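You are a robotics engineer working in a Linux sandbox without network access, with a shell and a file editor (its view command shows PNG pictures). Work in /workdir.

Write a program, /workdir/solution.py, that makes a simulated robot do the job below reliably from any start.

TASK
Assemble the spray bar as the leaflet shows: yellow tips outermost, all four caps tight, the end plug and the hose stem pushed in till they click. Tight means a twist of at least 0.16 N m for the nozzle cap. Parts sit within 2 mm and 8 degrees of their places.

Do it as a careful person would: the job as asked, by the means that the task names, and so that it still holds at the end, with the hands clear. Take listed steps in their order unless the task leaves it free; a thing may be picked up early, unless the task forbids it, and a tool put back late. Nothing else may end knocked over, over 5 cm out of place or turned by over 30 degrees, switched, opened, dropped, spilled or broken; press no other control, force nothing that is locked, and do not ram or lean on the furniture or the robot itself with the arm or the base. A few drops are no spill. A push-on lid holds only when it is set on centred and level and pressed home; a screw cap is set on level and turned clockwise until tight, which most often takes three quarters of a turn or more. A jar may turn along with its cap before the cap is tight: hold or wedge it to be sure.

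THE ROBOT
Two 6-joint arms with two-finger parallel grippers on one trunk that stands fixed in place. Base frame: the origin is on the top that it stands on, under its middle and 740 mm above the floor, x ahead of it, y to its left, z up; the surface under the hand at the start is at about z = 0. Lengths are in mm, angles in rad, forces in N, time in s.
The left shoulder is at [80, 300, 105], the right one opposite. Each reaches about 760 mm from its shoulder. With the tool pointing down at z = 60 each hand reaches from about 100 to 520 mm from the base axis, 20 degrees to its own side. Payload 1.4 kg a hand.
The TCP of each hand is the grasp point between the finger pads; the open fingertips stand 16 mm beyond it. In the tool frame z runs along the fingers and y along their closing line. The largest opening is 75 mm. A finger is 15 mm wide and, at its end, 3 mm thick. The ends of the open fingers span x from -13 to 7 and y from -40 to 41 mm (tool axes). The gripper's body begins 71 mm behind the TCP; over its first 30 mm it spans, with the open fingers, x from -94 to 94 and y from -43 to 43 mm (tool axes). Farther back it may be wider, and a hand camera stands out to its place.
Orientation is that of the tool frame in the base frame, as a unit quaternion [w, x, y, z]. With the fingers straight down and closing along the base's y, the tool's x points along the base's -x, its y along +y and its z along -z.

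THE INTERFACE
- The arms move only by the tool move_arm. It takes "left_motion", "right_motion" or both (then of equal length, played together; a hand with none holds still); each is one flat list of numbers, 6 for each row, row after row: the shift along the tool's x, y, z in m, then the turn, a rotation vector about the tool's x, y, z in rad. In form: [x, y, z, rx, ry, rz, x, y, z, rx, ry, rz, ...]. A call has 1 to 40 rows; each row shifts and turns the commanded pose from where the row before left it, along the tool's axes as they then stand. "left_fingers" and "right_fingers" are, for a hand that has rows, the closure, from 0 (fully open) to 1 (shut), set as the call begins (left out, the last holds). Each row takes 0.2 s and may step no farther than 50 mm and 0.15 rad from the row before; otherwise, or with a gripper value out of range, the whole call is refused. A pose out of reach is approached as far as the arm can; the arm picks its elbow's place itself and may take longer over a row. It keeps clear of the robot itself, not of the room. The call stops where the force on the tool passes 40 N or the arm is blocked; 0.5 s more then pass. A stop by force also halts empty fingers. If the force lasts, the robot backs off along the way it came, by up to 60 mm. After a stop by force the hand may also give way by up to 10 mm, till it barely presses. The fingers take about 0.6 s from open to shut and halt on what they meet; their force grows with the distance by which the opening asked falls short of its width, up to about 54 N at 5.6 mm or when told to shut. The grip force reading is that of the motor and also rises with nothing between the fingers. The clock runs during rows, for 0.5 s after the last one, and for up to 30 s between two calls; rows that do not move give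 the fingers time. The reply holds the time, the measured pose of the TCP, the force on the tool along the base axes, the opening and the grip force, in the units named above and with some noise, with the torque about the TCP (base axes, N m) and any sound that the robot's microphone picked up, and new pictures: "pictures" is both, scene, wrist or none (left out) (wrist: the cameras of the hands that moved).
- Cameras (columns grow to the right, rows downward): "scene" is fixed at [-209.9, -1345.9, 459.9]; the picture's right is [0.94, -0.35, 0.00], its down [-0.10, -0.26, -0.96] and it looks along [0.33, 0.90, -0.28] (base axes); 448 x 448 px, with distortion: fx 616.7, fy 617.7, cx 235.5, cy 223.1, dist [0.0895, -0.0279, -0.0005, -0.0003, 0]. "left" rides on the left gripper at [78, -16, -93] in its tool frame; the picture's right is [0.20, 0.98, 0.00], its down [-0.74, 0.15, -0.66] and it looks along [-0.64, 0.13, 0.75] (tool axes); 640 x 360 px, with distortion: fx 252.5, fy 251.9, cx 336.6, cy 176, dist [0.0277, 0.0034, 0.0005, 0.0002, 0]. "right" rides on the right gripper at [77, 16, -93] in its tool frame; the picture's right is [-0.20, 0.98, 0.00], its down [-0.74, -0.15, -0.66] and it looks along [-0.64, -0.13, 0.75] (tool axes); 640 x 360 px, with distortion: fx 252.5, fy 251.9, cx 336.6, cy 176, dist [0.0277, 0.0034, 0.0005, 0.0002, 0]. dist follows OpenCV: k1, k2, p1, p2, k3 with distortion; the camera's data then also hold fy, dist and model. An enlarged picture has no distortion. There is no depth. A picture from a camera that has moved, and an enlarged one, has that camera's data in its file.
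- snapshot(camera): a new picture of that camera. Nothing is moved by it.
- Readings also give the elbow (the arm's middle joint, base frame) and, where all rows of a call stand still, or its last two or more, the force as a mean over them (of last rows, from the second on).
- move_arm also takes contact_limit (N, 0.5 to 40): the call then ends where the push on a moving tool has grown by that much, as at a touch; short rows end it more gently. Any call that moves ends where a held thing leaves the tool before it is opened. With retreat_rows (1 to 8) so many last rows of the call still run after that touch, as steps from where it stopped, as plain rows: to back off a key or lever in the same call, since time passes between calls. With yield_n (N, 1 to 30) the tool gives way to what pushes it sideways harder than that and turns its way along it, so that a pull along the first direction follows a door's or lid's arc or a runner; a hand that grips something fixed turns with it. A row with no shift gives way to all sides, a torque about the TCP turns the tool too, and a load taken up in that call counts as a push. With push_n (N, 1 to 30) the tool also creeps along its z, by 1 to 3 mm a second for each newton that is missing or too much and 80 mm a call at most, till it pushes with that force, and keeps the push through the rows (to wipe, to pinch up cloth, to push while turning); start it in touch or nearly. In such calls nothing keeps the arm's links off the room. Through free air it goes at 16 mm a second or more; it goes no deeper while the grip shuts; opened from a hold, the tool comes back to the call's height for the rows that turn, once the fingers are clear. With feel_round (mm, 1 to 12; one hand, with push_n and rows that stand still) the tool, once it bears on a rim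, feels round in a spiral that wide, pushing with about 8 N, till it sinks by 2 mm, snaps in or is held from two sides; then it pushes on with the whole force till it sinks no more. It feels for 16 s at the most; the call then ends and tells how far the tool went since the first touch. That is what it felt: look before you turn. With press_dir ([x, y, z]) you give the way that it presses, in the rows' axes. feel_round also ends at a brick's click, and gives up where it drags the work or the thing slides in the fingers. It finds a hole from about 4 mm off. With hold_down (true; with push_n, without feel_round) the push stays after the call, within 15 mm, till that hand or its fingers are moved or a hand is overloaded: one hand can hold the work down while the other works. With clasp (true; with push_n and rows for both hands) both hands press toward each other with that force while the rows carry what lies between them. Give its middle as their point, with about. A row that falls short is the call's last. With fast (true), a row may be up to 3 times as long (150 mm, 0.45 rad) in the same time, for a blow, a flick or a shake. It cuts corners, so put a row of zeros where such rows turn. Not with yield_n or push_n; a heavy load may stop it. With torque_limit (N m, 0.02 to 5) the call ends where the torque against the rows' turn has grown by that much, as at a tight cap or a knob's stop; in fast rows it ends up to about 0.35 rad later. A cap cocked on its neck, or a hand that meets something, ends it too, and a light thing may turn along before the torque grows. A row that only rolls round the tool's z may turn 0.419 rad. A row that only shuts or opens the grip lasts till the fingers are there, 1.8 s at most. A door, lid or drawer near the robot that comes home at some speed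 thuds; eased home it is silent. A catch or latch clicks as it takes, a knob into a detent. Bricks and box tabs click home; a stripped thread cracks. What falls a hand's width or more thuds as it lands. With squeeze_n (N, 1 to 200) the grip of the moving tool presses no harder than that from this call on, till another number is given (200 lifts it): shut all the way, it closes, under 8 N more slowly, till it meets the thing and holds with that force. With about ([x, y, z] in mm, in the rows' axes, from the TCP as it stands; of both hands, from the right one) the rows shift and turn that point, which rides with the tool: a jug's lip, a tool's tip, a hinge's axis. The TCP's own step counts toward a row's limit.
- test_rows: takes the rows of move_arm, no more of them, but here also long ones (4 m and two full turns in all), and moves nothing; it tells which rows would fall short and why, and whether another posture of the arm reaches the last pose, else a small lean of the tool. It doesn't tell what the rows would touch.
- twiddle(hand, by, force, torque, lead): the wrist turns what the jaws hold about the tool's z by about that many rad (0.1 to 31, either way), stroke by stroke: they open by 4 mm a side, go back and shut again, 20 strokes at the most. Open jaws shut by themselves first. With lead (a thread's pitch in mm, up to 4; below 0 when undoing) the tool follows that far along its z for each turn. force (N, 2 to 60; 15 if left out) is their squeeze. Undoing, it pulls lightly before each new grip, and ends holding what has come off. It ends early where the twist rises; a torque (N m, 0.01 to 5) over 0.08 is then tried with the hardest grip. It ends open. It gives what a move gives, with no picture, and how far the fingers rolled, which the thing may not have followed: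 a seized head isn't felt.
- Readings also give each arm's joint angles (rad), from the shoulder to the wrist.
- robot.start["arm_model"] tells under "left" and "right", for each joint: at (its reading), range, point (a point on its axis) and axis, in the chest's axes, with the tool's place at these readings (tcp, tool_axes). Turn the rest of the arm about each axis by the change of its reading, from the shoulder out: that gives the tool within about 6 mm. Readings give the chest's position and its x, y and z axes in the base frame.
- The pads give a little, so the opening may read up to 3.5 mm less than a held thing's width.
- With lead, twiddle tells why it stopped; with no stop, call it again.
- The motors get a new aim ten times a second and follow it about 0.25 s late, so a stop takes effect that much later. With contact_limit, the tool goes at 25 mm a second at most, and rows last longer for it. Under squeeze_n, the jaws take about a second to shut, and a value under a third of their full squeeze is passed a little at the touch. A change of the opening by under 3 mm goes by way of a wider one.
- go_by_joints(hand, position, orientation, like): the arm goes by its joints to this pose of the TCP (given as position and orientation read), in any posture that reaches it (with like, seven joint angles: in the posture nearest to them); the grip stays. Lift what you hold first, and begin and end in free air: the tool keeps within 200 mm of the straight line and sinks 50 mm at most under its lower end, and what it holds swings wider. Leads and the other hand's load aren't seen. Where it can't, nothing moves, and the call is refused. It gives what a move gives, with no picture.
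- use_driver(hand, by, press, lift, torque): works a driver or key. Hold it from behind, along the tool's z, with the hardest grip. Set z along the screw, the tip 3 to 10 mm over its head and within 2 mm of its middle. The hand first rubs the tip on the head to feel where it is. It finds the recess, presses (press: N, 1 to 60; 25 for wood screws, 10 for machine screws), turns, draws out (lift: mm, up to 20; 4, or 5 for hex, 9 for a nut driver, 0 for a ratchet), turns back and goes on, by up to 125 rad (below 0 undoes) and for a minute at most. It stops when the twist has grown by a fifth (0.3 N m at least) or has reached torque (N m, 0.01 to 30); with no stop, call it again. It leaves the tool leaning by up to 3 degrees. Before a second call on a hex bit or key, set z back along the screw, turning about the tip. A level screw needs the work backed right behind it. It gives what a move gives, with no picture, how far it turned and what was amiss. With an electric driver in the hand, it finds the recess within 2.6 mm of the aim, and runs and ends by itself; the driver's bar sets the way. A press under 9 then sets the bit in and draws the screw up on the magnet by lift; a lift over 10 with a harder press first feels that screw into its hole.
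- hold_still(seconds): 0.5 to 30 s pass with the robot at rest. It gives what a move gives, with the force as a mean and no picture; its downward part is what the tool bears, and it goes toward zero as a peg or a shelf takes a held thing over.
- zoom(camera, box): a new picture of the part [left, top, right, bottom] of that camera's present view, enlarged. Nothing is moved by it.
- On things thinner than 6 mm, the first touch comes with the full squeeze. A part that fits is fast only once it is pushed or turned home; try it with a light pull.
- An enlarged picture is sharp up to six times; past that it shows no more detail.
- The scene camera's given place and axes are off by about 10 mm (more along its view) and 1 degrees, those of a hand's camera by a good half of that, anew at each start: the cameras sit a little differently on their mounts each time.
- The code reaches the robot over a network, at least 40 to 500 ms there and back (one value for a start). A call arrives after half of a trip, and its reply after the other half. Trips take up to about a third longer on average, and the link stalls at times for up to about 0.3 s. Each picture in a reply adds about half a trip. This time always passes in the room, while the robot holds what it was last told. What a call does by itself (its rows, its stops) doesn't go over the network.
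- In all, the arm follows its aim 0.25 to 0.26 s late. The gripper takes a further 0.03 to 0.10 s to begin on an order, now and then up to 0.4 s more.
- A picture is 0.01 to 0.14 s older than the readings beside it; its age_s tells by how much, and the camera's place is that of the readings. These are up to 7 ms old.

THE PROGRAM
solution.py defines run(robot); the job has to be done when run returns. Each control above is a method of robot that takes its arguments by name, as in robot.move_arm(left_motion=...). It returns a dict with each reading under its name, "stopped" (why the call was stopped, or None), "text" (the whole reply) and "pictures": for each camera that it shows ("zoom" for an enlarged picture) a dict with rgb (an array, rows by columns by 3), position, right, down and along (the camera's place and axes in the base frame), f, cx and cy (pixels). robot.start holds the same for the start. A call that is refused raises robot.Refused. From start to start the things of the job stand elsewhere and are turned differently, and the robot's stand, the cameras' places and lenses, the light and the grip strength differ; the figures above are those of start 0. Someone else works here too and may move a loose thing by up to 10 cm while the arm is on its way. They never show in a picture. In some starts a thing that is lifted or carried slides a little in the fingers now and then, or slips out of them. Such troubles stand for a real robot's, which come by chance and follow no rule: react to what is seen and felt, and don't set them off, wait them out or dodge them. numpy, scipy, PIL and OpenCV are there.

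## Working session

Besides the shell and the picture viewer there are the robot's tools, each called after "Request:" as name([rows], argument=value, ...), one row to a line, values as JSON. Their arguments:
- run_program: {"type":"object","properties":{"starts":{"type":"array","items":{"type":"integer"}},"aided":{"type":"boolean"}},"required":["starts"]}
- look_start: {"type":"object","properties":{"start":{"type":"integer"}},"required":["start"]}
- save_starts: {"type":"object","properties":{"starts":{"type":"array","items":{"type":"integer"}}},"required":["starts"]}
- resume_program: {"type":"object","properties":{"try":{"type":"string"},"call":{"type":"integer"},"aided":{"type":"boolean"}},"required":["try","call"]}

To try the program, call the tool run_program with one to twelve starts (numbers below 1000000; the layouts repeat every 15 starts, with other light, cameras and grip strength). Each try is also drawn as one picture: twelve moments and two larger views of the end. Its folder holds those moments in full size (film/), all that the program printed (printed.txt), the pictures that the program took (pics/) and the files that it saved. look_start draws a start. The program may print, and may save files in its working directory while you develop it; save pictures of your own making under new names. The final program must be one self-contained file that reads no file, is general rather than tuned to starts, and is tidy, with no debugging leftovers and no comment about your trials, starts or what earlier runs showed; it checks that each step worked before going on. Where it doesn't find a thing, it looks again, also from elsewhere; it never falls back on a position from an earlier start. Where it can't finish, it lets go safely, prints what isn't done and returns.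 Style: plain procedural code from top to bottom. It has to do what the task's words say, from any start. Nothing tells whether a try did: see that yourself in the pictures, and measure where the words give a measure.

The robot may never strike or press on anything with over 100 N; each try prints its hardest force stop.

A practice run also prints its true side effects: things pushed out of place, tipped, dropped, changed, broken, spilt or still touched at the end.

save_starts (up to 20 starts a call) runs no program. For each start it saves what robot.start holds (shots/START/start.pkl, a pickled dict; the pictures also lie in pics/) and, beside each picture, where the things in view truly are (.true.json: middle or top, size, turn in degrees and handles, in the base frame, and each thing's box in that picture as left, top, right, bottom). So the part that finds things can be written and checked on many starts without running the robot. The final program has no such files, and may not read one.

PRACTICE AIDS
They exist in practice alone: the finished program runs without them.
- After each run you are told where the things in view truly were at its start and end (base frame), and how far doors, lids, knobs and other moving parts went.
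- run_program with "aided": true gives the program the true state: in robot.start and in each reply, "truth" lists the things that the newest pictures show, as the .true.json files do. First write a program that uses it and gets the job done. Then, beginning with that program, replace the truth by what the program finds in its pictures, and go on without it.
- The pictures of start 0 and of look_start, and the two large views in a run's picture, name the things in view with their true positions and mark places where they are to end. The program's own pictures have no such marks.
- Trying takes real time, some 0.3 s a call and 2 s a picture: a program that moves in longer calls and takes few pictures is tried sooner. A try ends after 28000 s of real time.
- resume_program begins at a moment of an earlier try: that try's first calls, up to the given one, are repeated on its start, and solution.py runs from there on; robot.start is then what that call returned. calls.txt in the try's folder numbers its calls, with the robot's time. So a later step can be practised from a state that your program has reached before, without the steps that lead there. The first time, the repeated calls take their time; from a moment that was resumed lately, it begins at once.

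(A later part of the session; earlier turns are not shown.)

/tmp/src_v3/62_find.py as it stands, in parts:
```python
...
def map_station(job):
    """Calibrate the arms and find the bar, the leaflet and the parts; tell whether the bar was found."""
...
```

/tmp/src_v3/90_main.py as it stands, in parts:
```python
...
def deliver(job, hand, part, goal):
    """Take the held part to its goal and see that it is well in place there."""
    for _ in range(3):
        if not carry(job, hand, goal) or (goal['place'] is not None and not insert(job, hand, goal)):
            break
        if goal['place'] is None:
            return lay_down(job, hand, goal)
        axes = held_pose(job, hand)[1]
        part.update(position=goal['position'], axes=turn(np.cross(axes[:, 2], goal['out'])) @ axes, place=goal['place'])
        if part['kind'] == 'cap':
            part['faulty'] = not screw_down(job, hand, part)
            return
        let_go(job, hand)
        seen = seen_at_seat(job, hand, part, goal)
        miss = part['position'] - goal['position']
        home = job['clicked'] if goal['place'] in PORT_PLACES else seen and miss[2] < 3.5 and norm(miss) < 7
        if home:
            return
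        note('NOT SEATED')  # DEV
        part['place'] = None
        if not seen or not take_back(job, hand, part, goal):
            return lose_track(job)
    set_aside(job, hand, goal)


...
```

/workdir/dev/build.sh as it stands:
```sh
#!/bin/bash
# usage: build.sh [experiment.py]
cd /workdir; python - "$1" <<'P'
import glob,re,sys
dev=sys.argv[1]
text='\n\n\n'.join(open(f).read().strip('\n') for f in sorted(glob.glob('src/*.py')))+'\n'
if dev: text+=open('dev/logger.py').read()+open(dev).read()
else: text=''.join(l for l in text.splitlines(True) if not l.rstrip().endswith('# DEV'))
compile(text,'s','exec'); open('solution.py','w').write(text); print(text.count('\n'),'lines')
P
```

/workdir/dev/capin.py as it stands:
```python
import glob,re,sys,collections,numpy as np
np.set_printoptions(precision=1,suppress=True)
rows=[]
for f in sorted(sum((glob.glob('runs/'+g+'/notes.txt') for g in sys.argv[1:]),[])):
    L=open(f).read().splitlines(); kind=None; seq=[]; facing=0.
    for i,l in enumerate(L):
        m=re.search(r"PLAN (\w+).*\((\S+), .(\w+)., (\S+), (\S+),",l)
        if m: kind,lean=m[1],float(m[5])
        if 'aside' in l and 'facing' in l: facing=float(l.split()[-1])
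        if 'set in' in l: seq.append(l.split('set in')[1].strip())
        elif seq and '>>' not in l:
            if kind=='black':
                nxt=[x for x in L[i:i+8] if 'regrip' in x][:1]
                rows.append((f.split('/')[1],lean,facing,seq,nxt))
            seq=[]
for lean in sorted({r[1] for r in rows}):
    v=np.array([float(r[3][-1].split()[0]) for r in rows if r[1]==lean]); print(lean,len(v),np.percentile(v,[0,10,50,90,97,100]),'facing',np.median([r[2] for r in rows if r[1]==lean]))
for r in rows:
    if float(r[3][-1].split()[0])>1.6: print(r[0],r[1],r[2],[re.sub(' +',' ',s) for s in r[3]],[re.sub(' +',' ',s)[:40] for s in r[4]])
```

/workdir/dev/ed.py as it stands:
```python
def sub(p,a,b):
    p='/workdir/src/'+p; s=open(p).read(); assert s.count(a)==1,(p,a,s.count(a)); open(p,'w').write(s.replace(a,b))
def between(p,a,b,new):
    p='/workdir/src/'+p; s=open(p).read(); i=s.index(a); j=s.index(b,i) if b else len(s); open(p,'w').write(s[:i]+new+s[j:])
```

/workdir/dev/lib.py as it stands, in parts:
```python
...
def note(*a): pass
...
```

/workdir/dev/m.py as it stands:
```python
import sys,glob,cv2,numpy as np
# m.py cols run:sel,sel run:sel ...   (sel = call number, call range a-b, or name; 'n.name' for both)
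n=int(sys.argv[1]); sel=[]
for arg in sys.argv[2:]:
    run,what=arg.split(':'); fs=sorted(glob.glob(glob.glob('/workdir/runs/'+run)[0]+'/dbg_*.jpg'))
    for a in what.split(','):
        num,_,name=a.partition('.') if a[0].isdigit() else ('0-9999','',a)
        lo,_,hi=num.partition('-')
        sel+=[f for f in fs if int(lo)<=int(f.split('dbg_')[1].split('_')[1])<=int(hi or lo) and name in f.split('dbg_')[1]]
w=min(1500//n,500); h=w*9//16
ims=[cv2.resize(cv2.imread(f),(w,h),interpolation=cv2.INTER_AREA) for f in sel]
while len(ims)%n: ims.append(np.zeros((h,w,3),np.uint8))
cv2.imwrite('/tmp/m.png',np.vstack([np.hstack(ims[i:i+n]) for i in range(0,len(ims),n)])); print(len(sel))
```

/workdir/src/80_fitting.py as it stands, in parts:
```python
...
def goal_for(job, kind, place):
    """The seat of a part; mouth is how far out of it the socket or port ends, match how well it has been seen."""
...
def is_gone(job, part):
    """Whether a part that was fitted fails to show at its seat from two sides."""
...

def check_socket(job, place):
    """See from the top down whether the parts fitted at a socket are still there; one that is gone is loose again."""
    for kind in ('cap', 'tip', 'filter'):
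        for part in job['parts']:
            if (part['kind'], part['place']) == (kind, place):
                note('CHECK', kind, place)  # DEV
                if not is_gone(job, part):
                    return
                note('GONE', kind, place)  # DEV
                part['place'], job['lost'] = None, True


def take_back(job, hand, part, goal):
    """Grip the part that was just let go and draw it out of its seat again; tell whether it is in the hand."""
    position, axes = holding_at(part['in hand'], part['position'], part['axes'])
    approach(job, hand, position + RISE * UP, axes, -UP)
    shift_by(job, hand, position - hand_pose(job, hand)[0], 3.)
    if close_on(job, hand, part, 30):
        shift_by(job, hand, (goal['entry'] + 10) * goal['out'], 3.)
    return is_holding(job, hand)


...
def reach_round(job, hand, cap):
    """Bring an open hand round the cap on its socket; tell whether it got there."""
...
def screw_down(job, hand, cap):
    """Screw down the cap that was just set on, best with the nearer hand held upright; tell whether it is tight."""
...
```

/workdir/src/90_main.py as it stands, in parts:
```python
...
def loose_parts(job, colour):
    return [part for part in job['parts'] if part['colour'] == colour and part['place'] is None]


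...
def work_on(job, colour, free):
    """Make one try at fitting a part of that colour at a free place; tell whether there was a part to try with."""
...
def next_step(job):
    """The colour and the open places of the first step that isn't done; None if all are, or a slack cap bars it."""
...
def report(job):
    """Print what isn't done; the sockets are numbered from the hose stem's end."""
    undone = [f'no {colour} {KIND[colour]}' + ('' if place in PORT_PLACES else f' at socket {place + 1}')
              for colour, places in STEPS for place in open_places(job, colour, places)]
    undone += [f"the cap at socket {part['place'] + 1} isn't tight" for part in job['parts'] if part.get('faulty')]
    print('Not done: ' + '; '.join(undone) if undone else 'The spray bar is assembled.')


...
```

```bash
cd /workdir; grep -h -c "" /dev/null; for f in runs/0[234]*/notes.txt; do n=$(grep "PLAN black" $f | grep -c ", 0.45, \|, 0.6, "); s=${f#*start}; s=${s%/*}; [ $n -gt 0 ] && echo $((s%15)); done | sort -n | uniq -c | tr '\n' ';'
cat > dev/gone.py <<'P'


def main(job):
    map_station(job)
    while next_step(job)[0] != 'black':
        colour, free = next_step(job)
        if colour == 'yellow' and len(free) == 1:
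            g = goal_for(job, 'tip', free[0]); loose_parts(job, colour)[0].update(position=g['position'], axes=np.eye(3), place=free[0], known=True); faked = free[0]
        else:
            work_on(job, colour, free)
    goal = goal_for(job, 'cap', faked); part = loose_parts(job, 'black')[0]
    part.update(position=goal['position'], axes=np.eye(3), place=faked, known=True)
    hand = 'left' if part['position'][1] > 0 else 'right'
    note('FAKE', faked)
    reach_round(job, hand, part)
    if not screw_down(job, hand, part):
        check_socket(job, goal['place'])
        part['faulty'] = part['place'] is not None
    report(job)
    step = next_step(job)
    for _ in range(30):
        if not (step and work_on(job, *step)): break
        step = next_step(job)
    for place in range(4): check_socket(job, place)
    report(job)
P
dev/build.sh dev/gone.py
```

```text
0
      3 0;      3 2;      4 3;      4 8;      8 9;      1 13;2336 lines
```

Request:
run_program(starts=[197,219], aided=true)

```text
start 197: the program ran to its end; ended at 1013 s after 374 calls; force stops 0; side effects: none; picture: runs/057_start197/film.png
truly, at the start (base frame, mm): tip filter middle [286.0, 68.0, 15.0], turned 149.0 degrees; spray tip middle [338.0, -462.0, 11.0], turned 30.0 degrees; tip filter middle [167.0, -126.0, 15.0], turned 161.0 degrees; spray tip middle [151.0, -210.0, 11.0], turned -129.0 degrees; tip filter middle [368.0, 144.0, 15.0], turned -34.0 degrees; spray tip middle [138.0, -254.0, 11.0], turned -58.0 degrees; tip filter middle [270.0, -250.0, 15.0], turned -134.0 degrees; spray tip middle [280.0, -86.0, 11.0], turned -69.0 degrees; nozzle cap middle [275.0, -142.0, 11.0], turned 82.0 degrees; nozzle cap middle [101.0, -502.0, 11.0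], turned -12.0 degrees; nozzle cap middle [269.0, -342.0, 11.0], turned 139.0 degrees; end plug middle [403.0, 8.0, 10.0], turned -105.0 degrees; hose stem middle [332.0, -389.0, 10.0], turned 118.0 degrees; spray bar leaflet middle [566.0, -284.0, 133.0], turned -86.0 degrees
truly, at the end (base frame, mm): tip filter middle [340.0, -121.0, 69.0], turned 180.0 degrees; spray tip middle [340.0, -277.0, 89.0], turned -165.0 degrees; tip filter middle [340.0, -199.0, 69.0], turned 12.0 degrees; spray tip middle [340.0, -121.0, 89.0], turned -24.0 degrees; tip filter middle [340.0, -43.0, 69.0], turned 53.0 degrees; spray tip middle [340.0, -199.0, 89.0], turned -133.0 degrees; tip filter middle [340.0, -277.0, 69.0], turned 136.0 degrees; spray tip middle [280.0, -86.0, 11.0], turned -69.0 degrees; nozzle cap middle [71.0, -137.0, 11.0], turned -46.0 degrees; nozzle cap middle [275.0, -142.0, 11.0], turned 82.0 degrees; nozzle cap middle [101.0, -502.0, 11.0], turned -12.0 degrees; nozzle cap middle [269.0, -342.0, 11.0], turned 139.0 degrees; end plug middle [403.0, 8.0, 10.0], turned -105.0 degrees; hose stem middle [332.0, -389.0, 10.0], turned 118.0 degrees; spray bar leaflet middle [566.0, -284.0, 133.0], turned -86.0 degrees
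Not done: no green filter at socket 4; no yellow tip at socket 4; no black cap at socket 1; no black cap at socket 2; no black cap at socket 3; no black cap at socket 4; no orange plug; no blue stem
Not done: no green filter at socket 4; no yellow tip at socket 4; no black cap at socket 1; no black cap at socket 2; no black cap at socket 3; no black cap at socket 4; no orange plug; no blue stem

start 219: the program ran to its end; ended at 800 s after 296 calls; force stops 0; side effects: none; picture: runs/057_start219/film.png
truly, at the start (base frame, mm): tip filter middle [296.0, 340.0, 15.0], turned 38.0 degrees; spray tip middle [311.0, -222.0, 11.0], turned -155.0 degrees; tip filter middle [278.0, 49.0, 15.0], turned -75.0 degrees; spray tip middle [291.0, 114.0, 11.0], turned 89.0 degrees; tip filter middle [117.0, -112.0, 15.0], turned 105.0 degrees; spray tip middle [129.0, -377.0, 11.0], turned 17.0 degrees; tip filter middle [417.0, 165.0, 15.0], turned 38.0 degrees; spray tip middle [379.0, -335.0, 11.0], turned -128.0 degrees; nozzle cap middle [216.0, 242.0, 11.0], turned 22.0 degrees; nozzle cap middle [395.0, 112.0, 11.0], turned 81.0 degrees; nozzle cap middle [158.0, -452.0, 11.0], turned 18.0 degrees; nozzle cap middle [115.0, -39.0, 11.0], turned -108.0 degrees; end plug middle [303.0, 192.0, 10.0], turned -124.0 degrees; hose stem middle [360.0, -251.0, 10.0], turned 119.0 degrees; spray bar leaflet middle [595.0, 48.0, 133.0], turned -87.0 degrees
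truly, at the end (base frame, mm): tip filter middle [340.0, 57.0, 69.0], turned -18.0 degrees; spray tip middle [311.0, -222.0, 11.0], turned -155.0 degrees; tip filter middle [340.0, -99.0, 69.0], turned 148.0 degrees; spray tip middle [340.0, -21.0, 89.0], turned 89.0 degrees; tip filter middle [340.0, -177.0, 69.0], turned 16.0 degrees; spray tip middle [340.0, -98.0, 89.0], turned -72.0 degrees; tip filter middle [340.0, -21.0, 69.0], turned 83.0 degrees; spray tip middle [340.0, -176.0, 89.0], turned -53.0 degrees; nozzle cap middle [216.0, 242.0, 11.0], turned 22.0 degrees; nozzle cap middle [395.0, 112.0, 11.0], turned 81.0 degrees; nozzle cap middle [158.0, -452.0, 11.0], turned 18.0 degrees; nozzle cap middle [115.0, -39.0, 11.0], turned -108.0 degrees; end plug middle [303.0, 192.0, 10.0], turned -124.0 degrees; hose stem middle [360.0, -251.0, 10.0], turned 119.0 degrees; spray bar leaflet middle [595.0, 48.0, 133.0], turned -87.0 degrees
Not done: no green filter at socket 4; no yellow tip at socket 4; no black cap at socket 1; no black cap at socket 2; no black cap at socket 3; no black cap at socket 4; no orange plug; no blue stem
Not done: no green filter at socket 4; no yellow tip at socket 4; no black cap at socket 1; no black cap at socket 2; no black cap at socket 3; no black cap at socket 4; no orange plug; no blue stem
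```

```bash
cd /workdir; cp /tmp/final_v3.py solution.py; for f in runs/057*/notes.txt; do echo $f; grep "FAKE\|CHECK\|GONE\|MISS\|LOST\|PLAN black\|laid\|PLAN yellow" $f | sed 's/  */ /g' | cut -c1-130; done; python dev/capin.py '057*' | cut -c1-200
```

```text
runs/057_start197/notes.txt
25 MISS
28 MISS
28 LOST None
63 MISS
70 laid down [370.2 204.3 4.5] [-0. 1. 0.2]
88 laid down [329.1 99.7 2.4] [-0. 0. 1.]
175 PLAN yellow [ 337.8 -457.9 0. ] [0. 0. 1.] (1.9, 'right', 4.71, 0.15, 0, array([ 340.3, -274.5, 78. ])) 0.4
244 FAKE 3
284 CHECK cap 3
288 MISS
291 MISS
291 GONE cap 3
291 CHECK tip 3
294 MISS
298 MISS
298 GONE tip 3
298 CHECK filter 3
302 MISS
305 MISS
305 GONE filter 3
365 CHECK tip 0
368 CHECK tip 1
371 CHECK tip 2
runs/057_start219/notes.txt
115 PLAN yellow [ 377. -336.4 0. ] [0. 0. 1.] (1.9, 'right', 5.5, 0.15, 0, array([ 339. , -179.2, 78. ])) 0.3
180 FAKE 3
207 CHECK cap 3
210 MISS
213 MISS
213 GONE cap 3
213 CHECK tip 3
216 MISS
220 MISS
220 GONE tip 3
220 CHECK filter 3
223 MISS
227 MISS
227 GONE filter 3
287 CHECK tip 0
290 CHECK tip 1
293 CHECK tip 2
```

```bash
cd /workdir; python dev/m.py 4 057_start197:288-305,365-372 057_start219:223-227,287-291; grep -n "def view_past" -A26 src/*.py | cut -d- -f3-
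```

```text
11
src/55_room.py:88:def view_past(job, hand, points, border, middle, without):
    """An enlarged view in which is marked what known things hide of the one with that middle."""
    view = close_up(job, hand, points, border)
    solids = room(dict(job, parts=[part for part in job['parts'] if part['known']]), without)
    view['hidden'] = hidden_by(view, solids, middle)
    return view


def finger_balls():
    balls = []
    for z in (16, 12, 7, 1, -6, -13, -23, -34, -46, -58):
        front, thick = (np.interp(-z, [-cut[0] for cut in FINGER], [cut[k] for cut in FINGER]) for k in (1, 3))
        back = np.interp(-z, (-16, 12.9, 71), (-6.3, -30, -92))
        spare = max(0., -z) / 12
        for x in np.linspace(back, front, int((front - back) / (4 + 2 * spare)) + 2):
            balls += [(x, 0, z, spare), (x, np.interp(x, (back, front), (min(thick, 8), thick)), z, spare)]
    return np.array(balls)


FINGER_BALLS = finger_balls()
BODY_BALLS = np.array([(x, y, -80, 24) for x in (-76, -40, -4) for y in (-42, 0, 42)]
                      + [(-44, 0, -120, 38), (-44, 0, -166, 40), (20, 0, -112, 18), (52, 0, -112, 18)], float)


def hand_balls(hand, opening, held=None):
    """The hand, and what it holds, as balls in the tool's frame."""
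    finger = FINGER_BALLS + [0, opening / 2, 0, 0]
```

View /tmp/m.png

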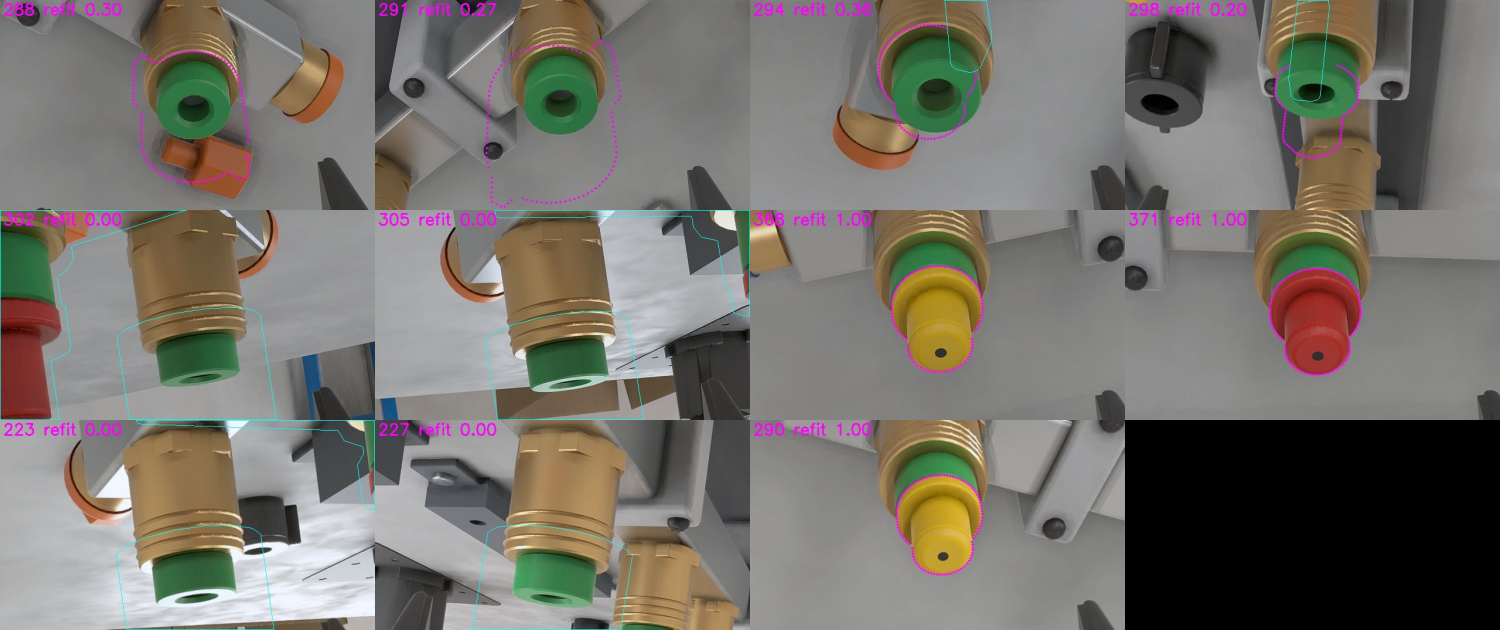

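```bash
cd /workdir; python - <<'P'
exec(open('dev/ed.py').read())
between('80_fitting.py','def check_socket','def take_back','''def check_socket(job, place):
    """See whether the cap and the tip fitted at a socket are still there; one that is gone is sought anew."""
    for kind in ('cap', 'tip'):
        for part in [part for part in job['parts'] if (part['kind'], part['place']) == (kind, place)]:
            misses = list(job['misses'])
            note('CHECK', kind, place)  # DEV
            if not is_gone(job, part):
                return
            note('GONE', kind, place)  # DEV
            job.update(parts=[other for other in job['parts'] if other is not part], misses=misses, lost=True)


''')
sub('90_main.py','''            if not screw_down(job, hand, part):
                check_socket(job, goal['place'])
                part['faulty'] = part['place'] is not None
''','''            part['faulty'] = not screw_down(job, hand, part)
            if part['faulty']:
                check_socket(job, goal['place'])
''')
P
dev/build.sh dev/gone.py
```

```text
2336 lines
```

Request:
run_program(starts=[197,219], aided=true)

```text
start 197: the program ran to its end; ended at 1352 s after 579 calls; force stops 0; side effects: none; picture: runs/058_start197/film.png
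truly, at the start (base frame, mm): tip filter middle [286.0, 68.0, 15.0], turned 149.0 degrees; spray tip middle [338.0, -462.0, 11.0], turned 30.0 degrees; tip filter middle [167.0, -126.0, 15.0], turned 161.0 degrees; spray tip middle [151.0, -210.0, 11.0], turned -129.0 degrees; tip filter middle [368.0, 144.0, 15.0], turned -34.0 degrees; spray tip middle [138.0, -254.0, 11.0], turned -58.0 degrees; tip filter middle [270.0, -250.0, 15.0], turned -134.0 degrees; spray tip middle [280.0, -86.0, 11.0], turned -69.0 degrees; nozzle cap middle [275.0, -142.0, 11.0], turned 82.0 degrees; nozzle cap middle [101.0, -502.0, 11.0], turned -12.0 degrees; nozzle cap middle [269.0, -342.0, 11.0], turned 139.0 degrees; end plug middle [403.0, 8.0, 10.0], turned -105.0 degrees; hose stem middle [332.0, -389.0, 10.0], turned 118.0 degrees; spray bar leaflet middle [566.0, -284.0, 133.0], turned -86.0 degrees
truly, at the end (base frame, mm): tip filter middle [340.0, -121.0, 69.0], turned 179.0 degrees; spray tip middle [340.0, -277.0, 89.0], turned -164.0 degrees; spray tip middle [340.0, -121.0, 89.0], turned -39.0 degrees; tip filter middle [340.0, -43.0, 69.0], turned -41.0 degrees; spray tip middle [340.0, -198.0, 89.0], turned -133.0 degrees; spray tip middle [340.0, -43.0, 89.0], turned 157.0 degrees; nozzle cap middle [340.0, -121.0, 79.0], turned -162.0 degrees; nozzle cap middle [340.0, -43.0, 79.0], turned 2.0 degrees; nozzle cap middle [340.0, -277.0, 79.0], turned 67.0 degrees; nozzle cap middle [340.0, -199.0, 79.0], turned -104.0 degrees; end plug middle [340.0, 10.0, 40.0], turned 180.0 degrees; hose stem middle [340.0, -339.0, 40.0], turned 1.0 degrees; spray bar leaflet middle [566.0, -284.0, 133.0], turned -86.0 degrees
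Not done: no yellow tip at socket 4; no black cap at socket 1; no black cap at socket 2; no black cap at socket 3; no black cap at socket 4; no orange plug; no blue stem
The spray bar is assembled.

start 219: the program ran to its end; ended at 1489 s after 601 calls; force stops 0; side effects: none; picture: runs/058_start219/film.png
truly, at the start (base frame, mm): tip filter middle [296.0, 340.0, 15.0], turned 38.0 degrees; spray tip middle [311.0, -222.0, 11.0], turned -155.0 degrees; tip filter middle [278.0, 49.0, 15.0], turned -75.0 degrees; spray tip middle [291.0, 114.0, 11.0], turned 89.0 degrees; tip filter middle [117.0, -112.0, 15.0], turned 105.0 degrees; spray tip middle [129.0, -377.0, 11.0], turned 17.0 degrees; tip filter middle [417.0, 165.0, 15.0], turned 38.0 degrees; spray tip middle [379.0, -335.0, 11.0], turned -128.0 degrees; nozzle cap middle [216.0, 242.0, 11.0], turned 22.0 degrees; nozzle cap middle [395.0, 112.0, 11.0], turned 81.0 degrees; nozzle cap middle [158.0, -452.0, 11.0], turned 18.0 degrees; nozzle cap middle [115.0, -39.0, 11.0], turned -108.0 degrees; end plug middle [303.0, 192.0, 10.0], turned -124.0 degrees; hose stem middle [360.0, -251.0, 10.0], turned 119.0 degrees; spray bar leaflet middle [595.0, 48.0, 133.0], turned -87.0 degrees
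truly, at the end (base frame, mm): spray tip middle [340.0, 57.0, 89.0], turned -114.0 degrees; tip filter middle [340.0, -99.0, 69.0], turned 165.0 degrees; spray tip middle [340.0, -21.0, 89.0], turned 89.0 degrees; tip filter middle [340.0, -177.0, 69.0], turned 15.0 degrees; spray tip middle [340.0, -99.0, 89.0], turned -75.0 degrees; tip filter middle [340.0, -21.0, 69.0], turned 98.0 degrees; spray tip middle [340.0, -177.0, 89.0], turned 55.0 degrees; nozzle cap middle [340.0, 57.0, 79.0], turned -29.0 degrees; nozzle cap middle [340.0, -21.0, 79.0], turned 166.0 degrees; nozzle cap middle [340.0, -99.0, 79.0], turned 132.0 degrees; end plug middle [340.0, 110.0, 40.0], turned 180.0 degrees; hose stem middle [340.0, -239.0, 40.0], turned 0.0 degrees; spray bar leaflet middle [595.0, 48.0, 133.0], turned -87.0 degrees; clear strainer dome middle [230.0, -760.0, 29.0], turned -90.0 degrees; blue ring nut middle [320.0, -740.0, 9.0], turned -90.0 degrees; clogged screen middle [410.0, -740.0, 25.0], turned -90.0 degrees
Not done: no yellow tip at socket 4; no black cap at socket 1; no black cap at socket 2; no black cap at socket 3; no black cap at socket 4; no orange plug; no blue stem
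The spray bar is assembled.
```

```bash
cd /workdir; cp /tmp/final_v3.py solution.py; for f in runs/058*/notes.txt; do echo $f; grep "FAKE\|CHECK\|GONE\|LOST\|PLAN black\|laid\|PLAN yellow" $f | sed 's/  */ /g' | cut -c1-130; done; python dev/capin.py '058*' | cut -c1-200
```

```text
runs/058_start197/notes.txt
101 PLAN yellow [ 338. -458.4 0. ] [0. 0. 1.] (2.0, 'right', 4.71, 0.15, 0, array([ 340.6, -274.7, 78. ])) 0.3
162 FAKE 3
204 CHECK cap 3
211 GONE cap 3
211 CHECK tip 3
217 GONE tip 3
237 PLAN yellow [279.2 -83.9 0. ] [0. 0. 1.] (2.6, 'right', 1.83, 0.15, 3, array([339.8, -40.7, 78. ])) 0.8
271 PLAN black [ 102.2 -499.7 0. ] [0. 0. 1.] (2.4, 'right', 4.45, 0.15, 0, array([ 340.6, -274.7, 73.5])) 0.8
280 PLAN black [ 102.1 -500.6 1.5] [0. 0. 1.] (2.4, 'right', 0.0, 0.15, 0, array([ 340.6, -274.7, 73.5])) 0.6
324 PLAN black [ 272.2 -337.7 0. ] [0. 0. 1.] (1.9, 'right', 5.5, 0.15, 1, array([ 340.3, -196.7, 73.5])) 0.3
327 PLAN black [ 270.4 -339.2 -1.1] [ 0. -0. 1.] (2.0, 'right', 0.0, 0.15, 1, array([ 340.3, -196.7, 73.5])) 0.3
382 PLAN black [ 74.2 -135.7 0. ] [0. 0. 1.] (2.1, 'right', 0.79, 0.15, 2, array([ 340. , -118.7, 73.5])) 1.3
399 PLAN black [ 71. -134.4 0.8] [ 0. -0. 1.] (2.4, 'right', 3.14, 0.15, 2, array([ 340. , -118.7, 73.5])) 1.4
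445 PLAN black [ 274.2 -139.7 0. ] [0. 0. 1.] (3.2, 'right', 0.52, 0.3, 3, array([339.8, -40.7, 73.5])) 0.6
452 PLAN black [ 275.4 -138.5 -1.4] [0. 0. 1.] (3.3, 'right', 5.76, 0.6, None, array([130., -60., 0.])) 4.3
469 laid down [130.6 -58.2 1.4] [-0. -0. 1.]
469 PLAN black [130.6 -58.2 1.4] [-0. -0. 1.] (2.0, 'right', 0.0, 0.15, 3, array([339.8, -40.7, 73.5])) 0.6
567 CHECK cap 0
570 CHECK cap 1
573 CHECK cap 2
576 CHECK cap 3
runs/058_start219/notes.txt
115 PLAN yellow [ 377.3 -336.4 0. ] [0. 0. 1.] (1.9, 'right', 5.5, 0.15, 0, array([ 339.1, -179. , 78. ])) 0.3
118 LOST None
139 PLAN yellow [ 343. -373.1 0. ] [0. 0. 1.] (2.0, 'right', 5.5, 0.15, 0, array([ 339.1, -179. , 78. ])) 0.4
142 PLAN yellow [ 350.2 -368.7 3.1] [-0.5 -0.5 0.7] (3.0, 'right', 6.02, 0.94, 0, array([ 339.1, -179. , 78. ])) 0.4
212 FAKE 3
239 CHECK cap 3
245 GONE cap 3
245 CHECK tip 3
251 GONE tip 3
271 PLAN yellow [ 309.5 -223.2 0. ] [0. 0. 1.] (4.7, 'right', 0.26, 0.6, 3, array([340.4, 55. , 78. ])) 0.2
297 PLAN black [ 157.7 -452. 0. ] [0. 0. 1.] (2.4, 'right', 4.45, 0.15, 0, array([ 339.1, -179. , 73.5])) 0.7
311 PLAN black [ 157. -453.9 2.8] [0. 0. 1.] (2.4, 'right', 3.14, 0.15, 0, array([ 339.1, -179. , 73.5])) 0.7
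363 PLAN black [217.7 238. 0. ] [0. 0. 1.] (2.0, 'left', 1.05, 0.15, 3, array([340.4, 55. , 73.5])) 0.5
370 PLAN black [216.7 240.4 -0.4] [0. 0. 1.] (2.0, 'left', 0.0, 0.15, 3, array([340.4, 55. , 73.5])) 0.4
412 PLAN black [393.7 112. 0. ] [0. 0. 1.] (2.7, 'left', 3.93, 0.3, 2, array([340. , -23. , 73.5])) 0.4
415 PLAN black [393.8 108.6 -2.8] [ 0. -0. 1.] (3.3, 'left', 2.62, 0.3, 2, array([340. , -23. , 73.5])) 0.5
470 PLAN black [115.7 -40. 0. ] [0. 0. 1.] (2.0, 'right', 1.31, 0.15, 1, array([ 339.5, -101. , 73.5])) 1.1
482 PLAN black [115.1 -37.9 1.4] [0. 0. 1.] (2.0, 'right', 0.0, 0.15, 1, array([ 339.5, -101. , 73.5])) 1.0
588 CHECK cap 0
591 CHECK cap 1
594 CHECK cap 2
597 CHECK cap 3
0.15 7 [-1.6 -1.4 -0.1  0.8  1.1  1.2] facing 0.82
0.3 1 [0.4 0.4 0.4 0.4 0.4 0.4] facing 0.75
```

```bash
cd /workdir && cat dev/build.sh && dev/build.sh && wc -l solution.py && awk 'length>120' solution.py | head && grep -n -E "DEV|note\(|show\(" solution.py | head; python -c "import ast;ast.parse(open('solution.py').read())"; cp solution.py /tmp/final_v4.py; rm -rf /tmp/src_v4; cp -r src /tmp/src_v4; diff <(cat /tmp/final_v3.py) solution.py | head -300
```

```text
#!/bin/bash
# usage: build.sh [experiment.py]
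cd /workdir; python - "$1" <<'P'
import glob,re,sys
dev=sys.argv[1]
text='\n\n\n'.join(open(f).read().strip('\n') for f in sorted(glob.glob('src/*.py')))+'\n'
if dev: text+=open('dev/logger.py').read()+open(dev).read()
else: text=''.join(l for l in text.splitlines(True) if not l.rstrip().endswith('# DEV'))
compile(text,'s','exec'); open('solution.py','w').write(text); print(text.count('\n'),'lines')
P
2238 lines
2238 solution.py
1368c1368,1369
<     It is hard to line up a part that the camera sees end-on, or whose goal shows only between narrow fingers."""
---
>     It is hard to line up a part that the camera sees end-on, or whose goal shows only between narrow fingers, and
>     a hand that leans far skids as it presses a cap down."""
1381c1382,1383
<     return best[0] + (10 * end_on + 7 * narrow) * (goal['place'] is not None), best[1]
---
>     skids = kind == 'cap' and abs(in_hand[1][0, 2]) > 0.37
>     return best[0] + (10 * end_on + 7 * narrow + 10 * skids) * (goal['place'] is not None), best[1]
1474c1476
<         if best['cost'] > 11 and part['known']:
---
>         if best['cost'] > (6 if part['kind'] == 'cap' else 11) and part['known']:
1842c1844,1845
<     if skidded or left > 3:
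---
>     perched = goal['kind'] == 'cap' and left > 1.5 and norm(moved[:2]) > 2    # on the rim, beside the thread
>     if skidded or perched or left > 3:
1906a1910,1929
> def is_gone(job, part):
>     """Whether a part that was fitted fails to show at its seat from two sides."""
>     for _ in range(2):
>         found = viewpoint(job, part)
>         if not found or not travel(job, found[0], *found[1], -UP, 50.) or refit(job, found[0], part):
>             return False
>         note_miss(job, found[0], middle_of(part))
>     return True
> 
> 
> def check_socket(job, place):
>     """See whether the cap and the tip fitted at a socket are still there; one that is gone is sought anew."""
>     for kind in ('cap', 'tip'):
>         for part in [part for part in job['parts'] if (part['kind'], part['place']) == (kind, place)]:
>             misses = list(job['misses'])
>             if not is_gone(job, part):
>                 return
>             job.update(parts=[other for other in job['parts'] if other is not part], misses=misses, lost=True)
> 
> 
1997,1999c2020
<         if grip_again(job, hand, cap):
<             tight = stroke(job, hand, cap) and cap['turned'] > LEAST_TURN
<         else:
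---
>         if not grip_again(job, hand, cap):
2001a2023,2024
>             break
>         tight = stroke(job, hand, cap) and cap['turned'] > LEAST_TURN
2117a2141,2142
>             if part['faulty']:
>                 check_socket(job, goal['place'])
2128a2154,2155
>     if goal['place'] is not None:
>         check_socket(job, goal['place'])
2137,2160c2164,2193
< def fill(job, colour, places):
<     """Fit a part of that colour at each of the places; tell whether all are filled."""
<     for _ in range(5 * len(places) + 15):
<         free = open_places(job, colour, places)
<         if not free:
<             break
<         if job['lost'] or not loose_parts(job, colour):
<             search(job)
<         loose = loose_parts(job, colour)
<         if not loose:
<             break
<         part = max(loose, key=lambda part: urgency(job, part))
<         goals = [goal_for(job, part['kind'], place) for place in free]
<         plan = (part['known'] or is_upright(part)) and plan_for(job, part, goals)
<         awkward = part['known'] and (not plan or plan['cost'] > 20)
<         if awkward and misses_near(job, middle_of(part)) and nudge(job, part):
<             continue
<         if not plan:
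<             if part['known']:
<                 job['misses'].append((middle_of(part), np.eye(3)))
<             look_closer(job, part)
<         elif fetch(job, part, plan):
<             deliver(job, plan['hand'], part, plan['goal'])
<     return not open_places(job, colour, places) and not any(part.get('faulty') for part in job['parts'])
---
> def work_on(job, colour, free):
>     """Make one try at fitting a part of that colour at a free place; tell whether there was a part to try with."""
>     if job['lost'] or not loose_parts(job, colour):
>         search(job)
>     loose = loose_parts(job, colour)
>     if not loose:
>         return False
>     part = max(loose, key=lambda part: urgency(job, part))
>     goals = [goal_for(job, part['kind'], place) for place in free]
>     plan = (part['known'] or is_upright(part)) and plan_for(job, part, goals)
>     awkward = part['known'] and (not plan or plan['cost'] > 20)
>     if awkward and misses_near(job, middle_of(part)) and nudge(job, part):
>         return True
>     if not plan:
>         if part['known']:
>             job['misses'].append((middle_of(part), np.eye(3)))
>         look_closer(job, part)
>     elif fetch(job, part, plan):
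>         deliver(job, plan['hand'], part, plan['goal'])
>     return True
> 
> 
> def next_step(job):
>     """The colour and the open places of the first step that isn't done; None if all are, or a slack cap bars it."""
>     for colour, places in STEPS:
>         if colour in PORT_PLACES and any(part.get('faulty') for part in job['parts']):
>             break
>         if open_places(job, colour, places):
>             return colour, open_places(job, colour, places)
>     return None
2180,2182c2213,2217
<     for colour, places in STEPS:
<         if not fill(job, colour, places):
<             break
---
>     tries_left = {colour: 5 * len(places) + 15 for colour, places in STEPS}
>     step = next_step(job)
>     while step and tries_left[step[0]] and work_on(job, *step):
>         tries_left[step[0]] -= 1
>         step = next_step(job)
```

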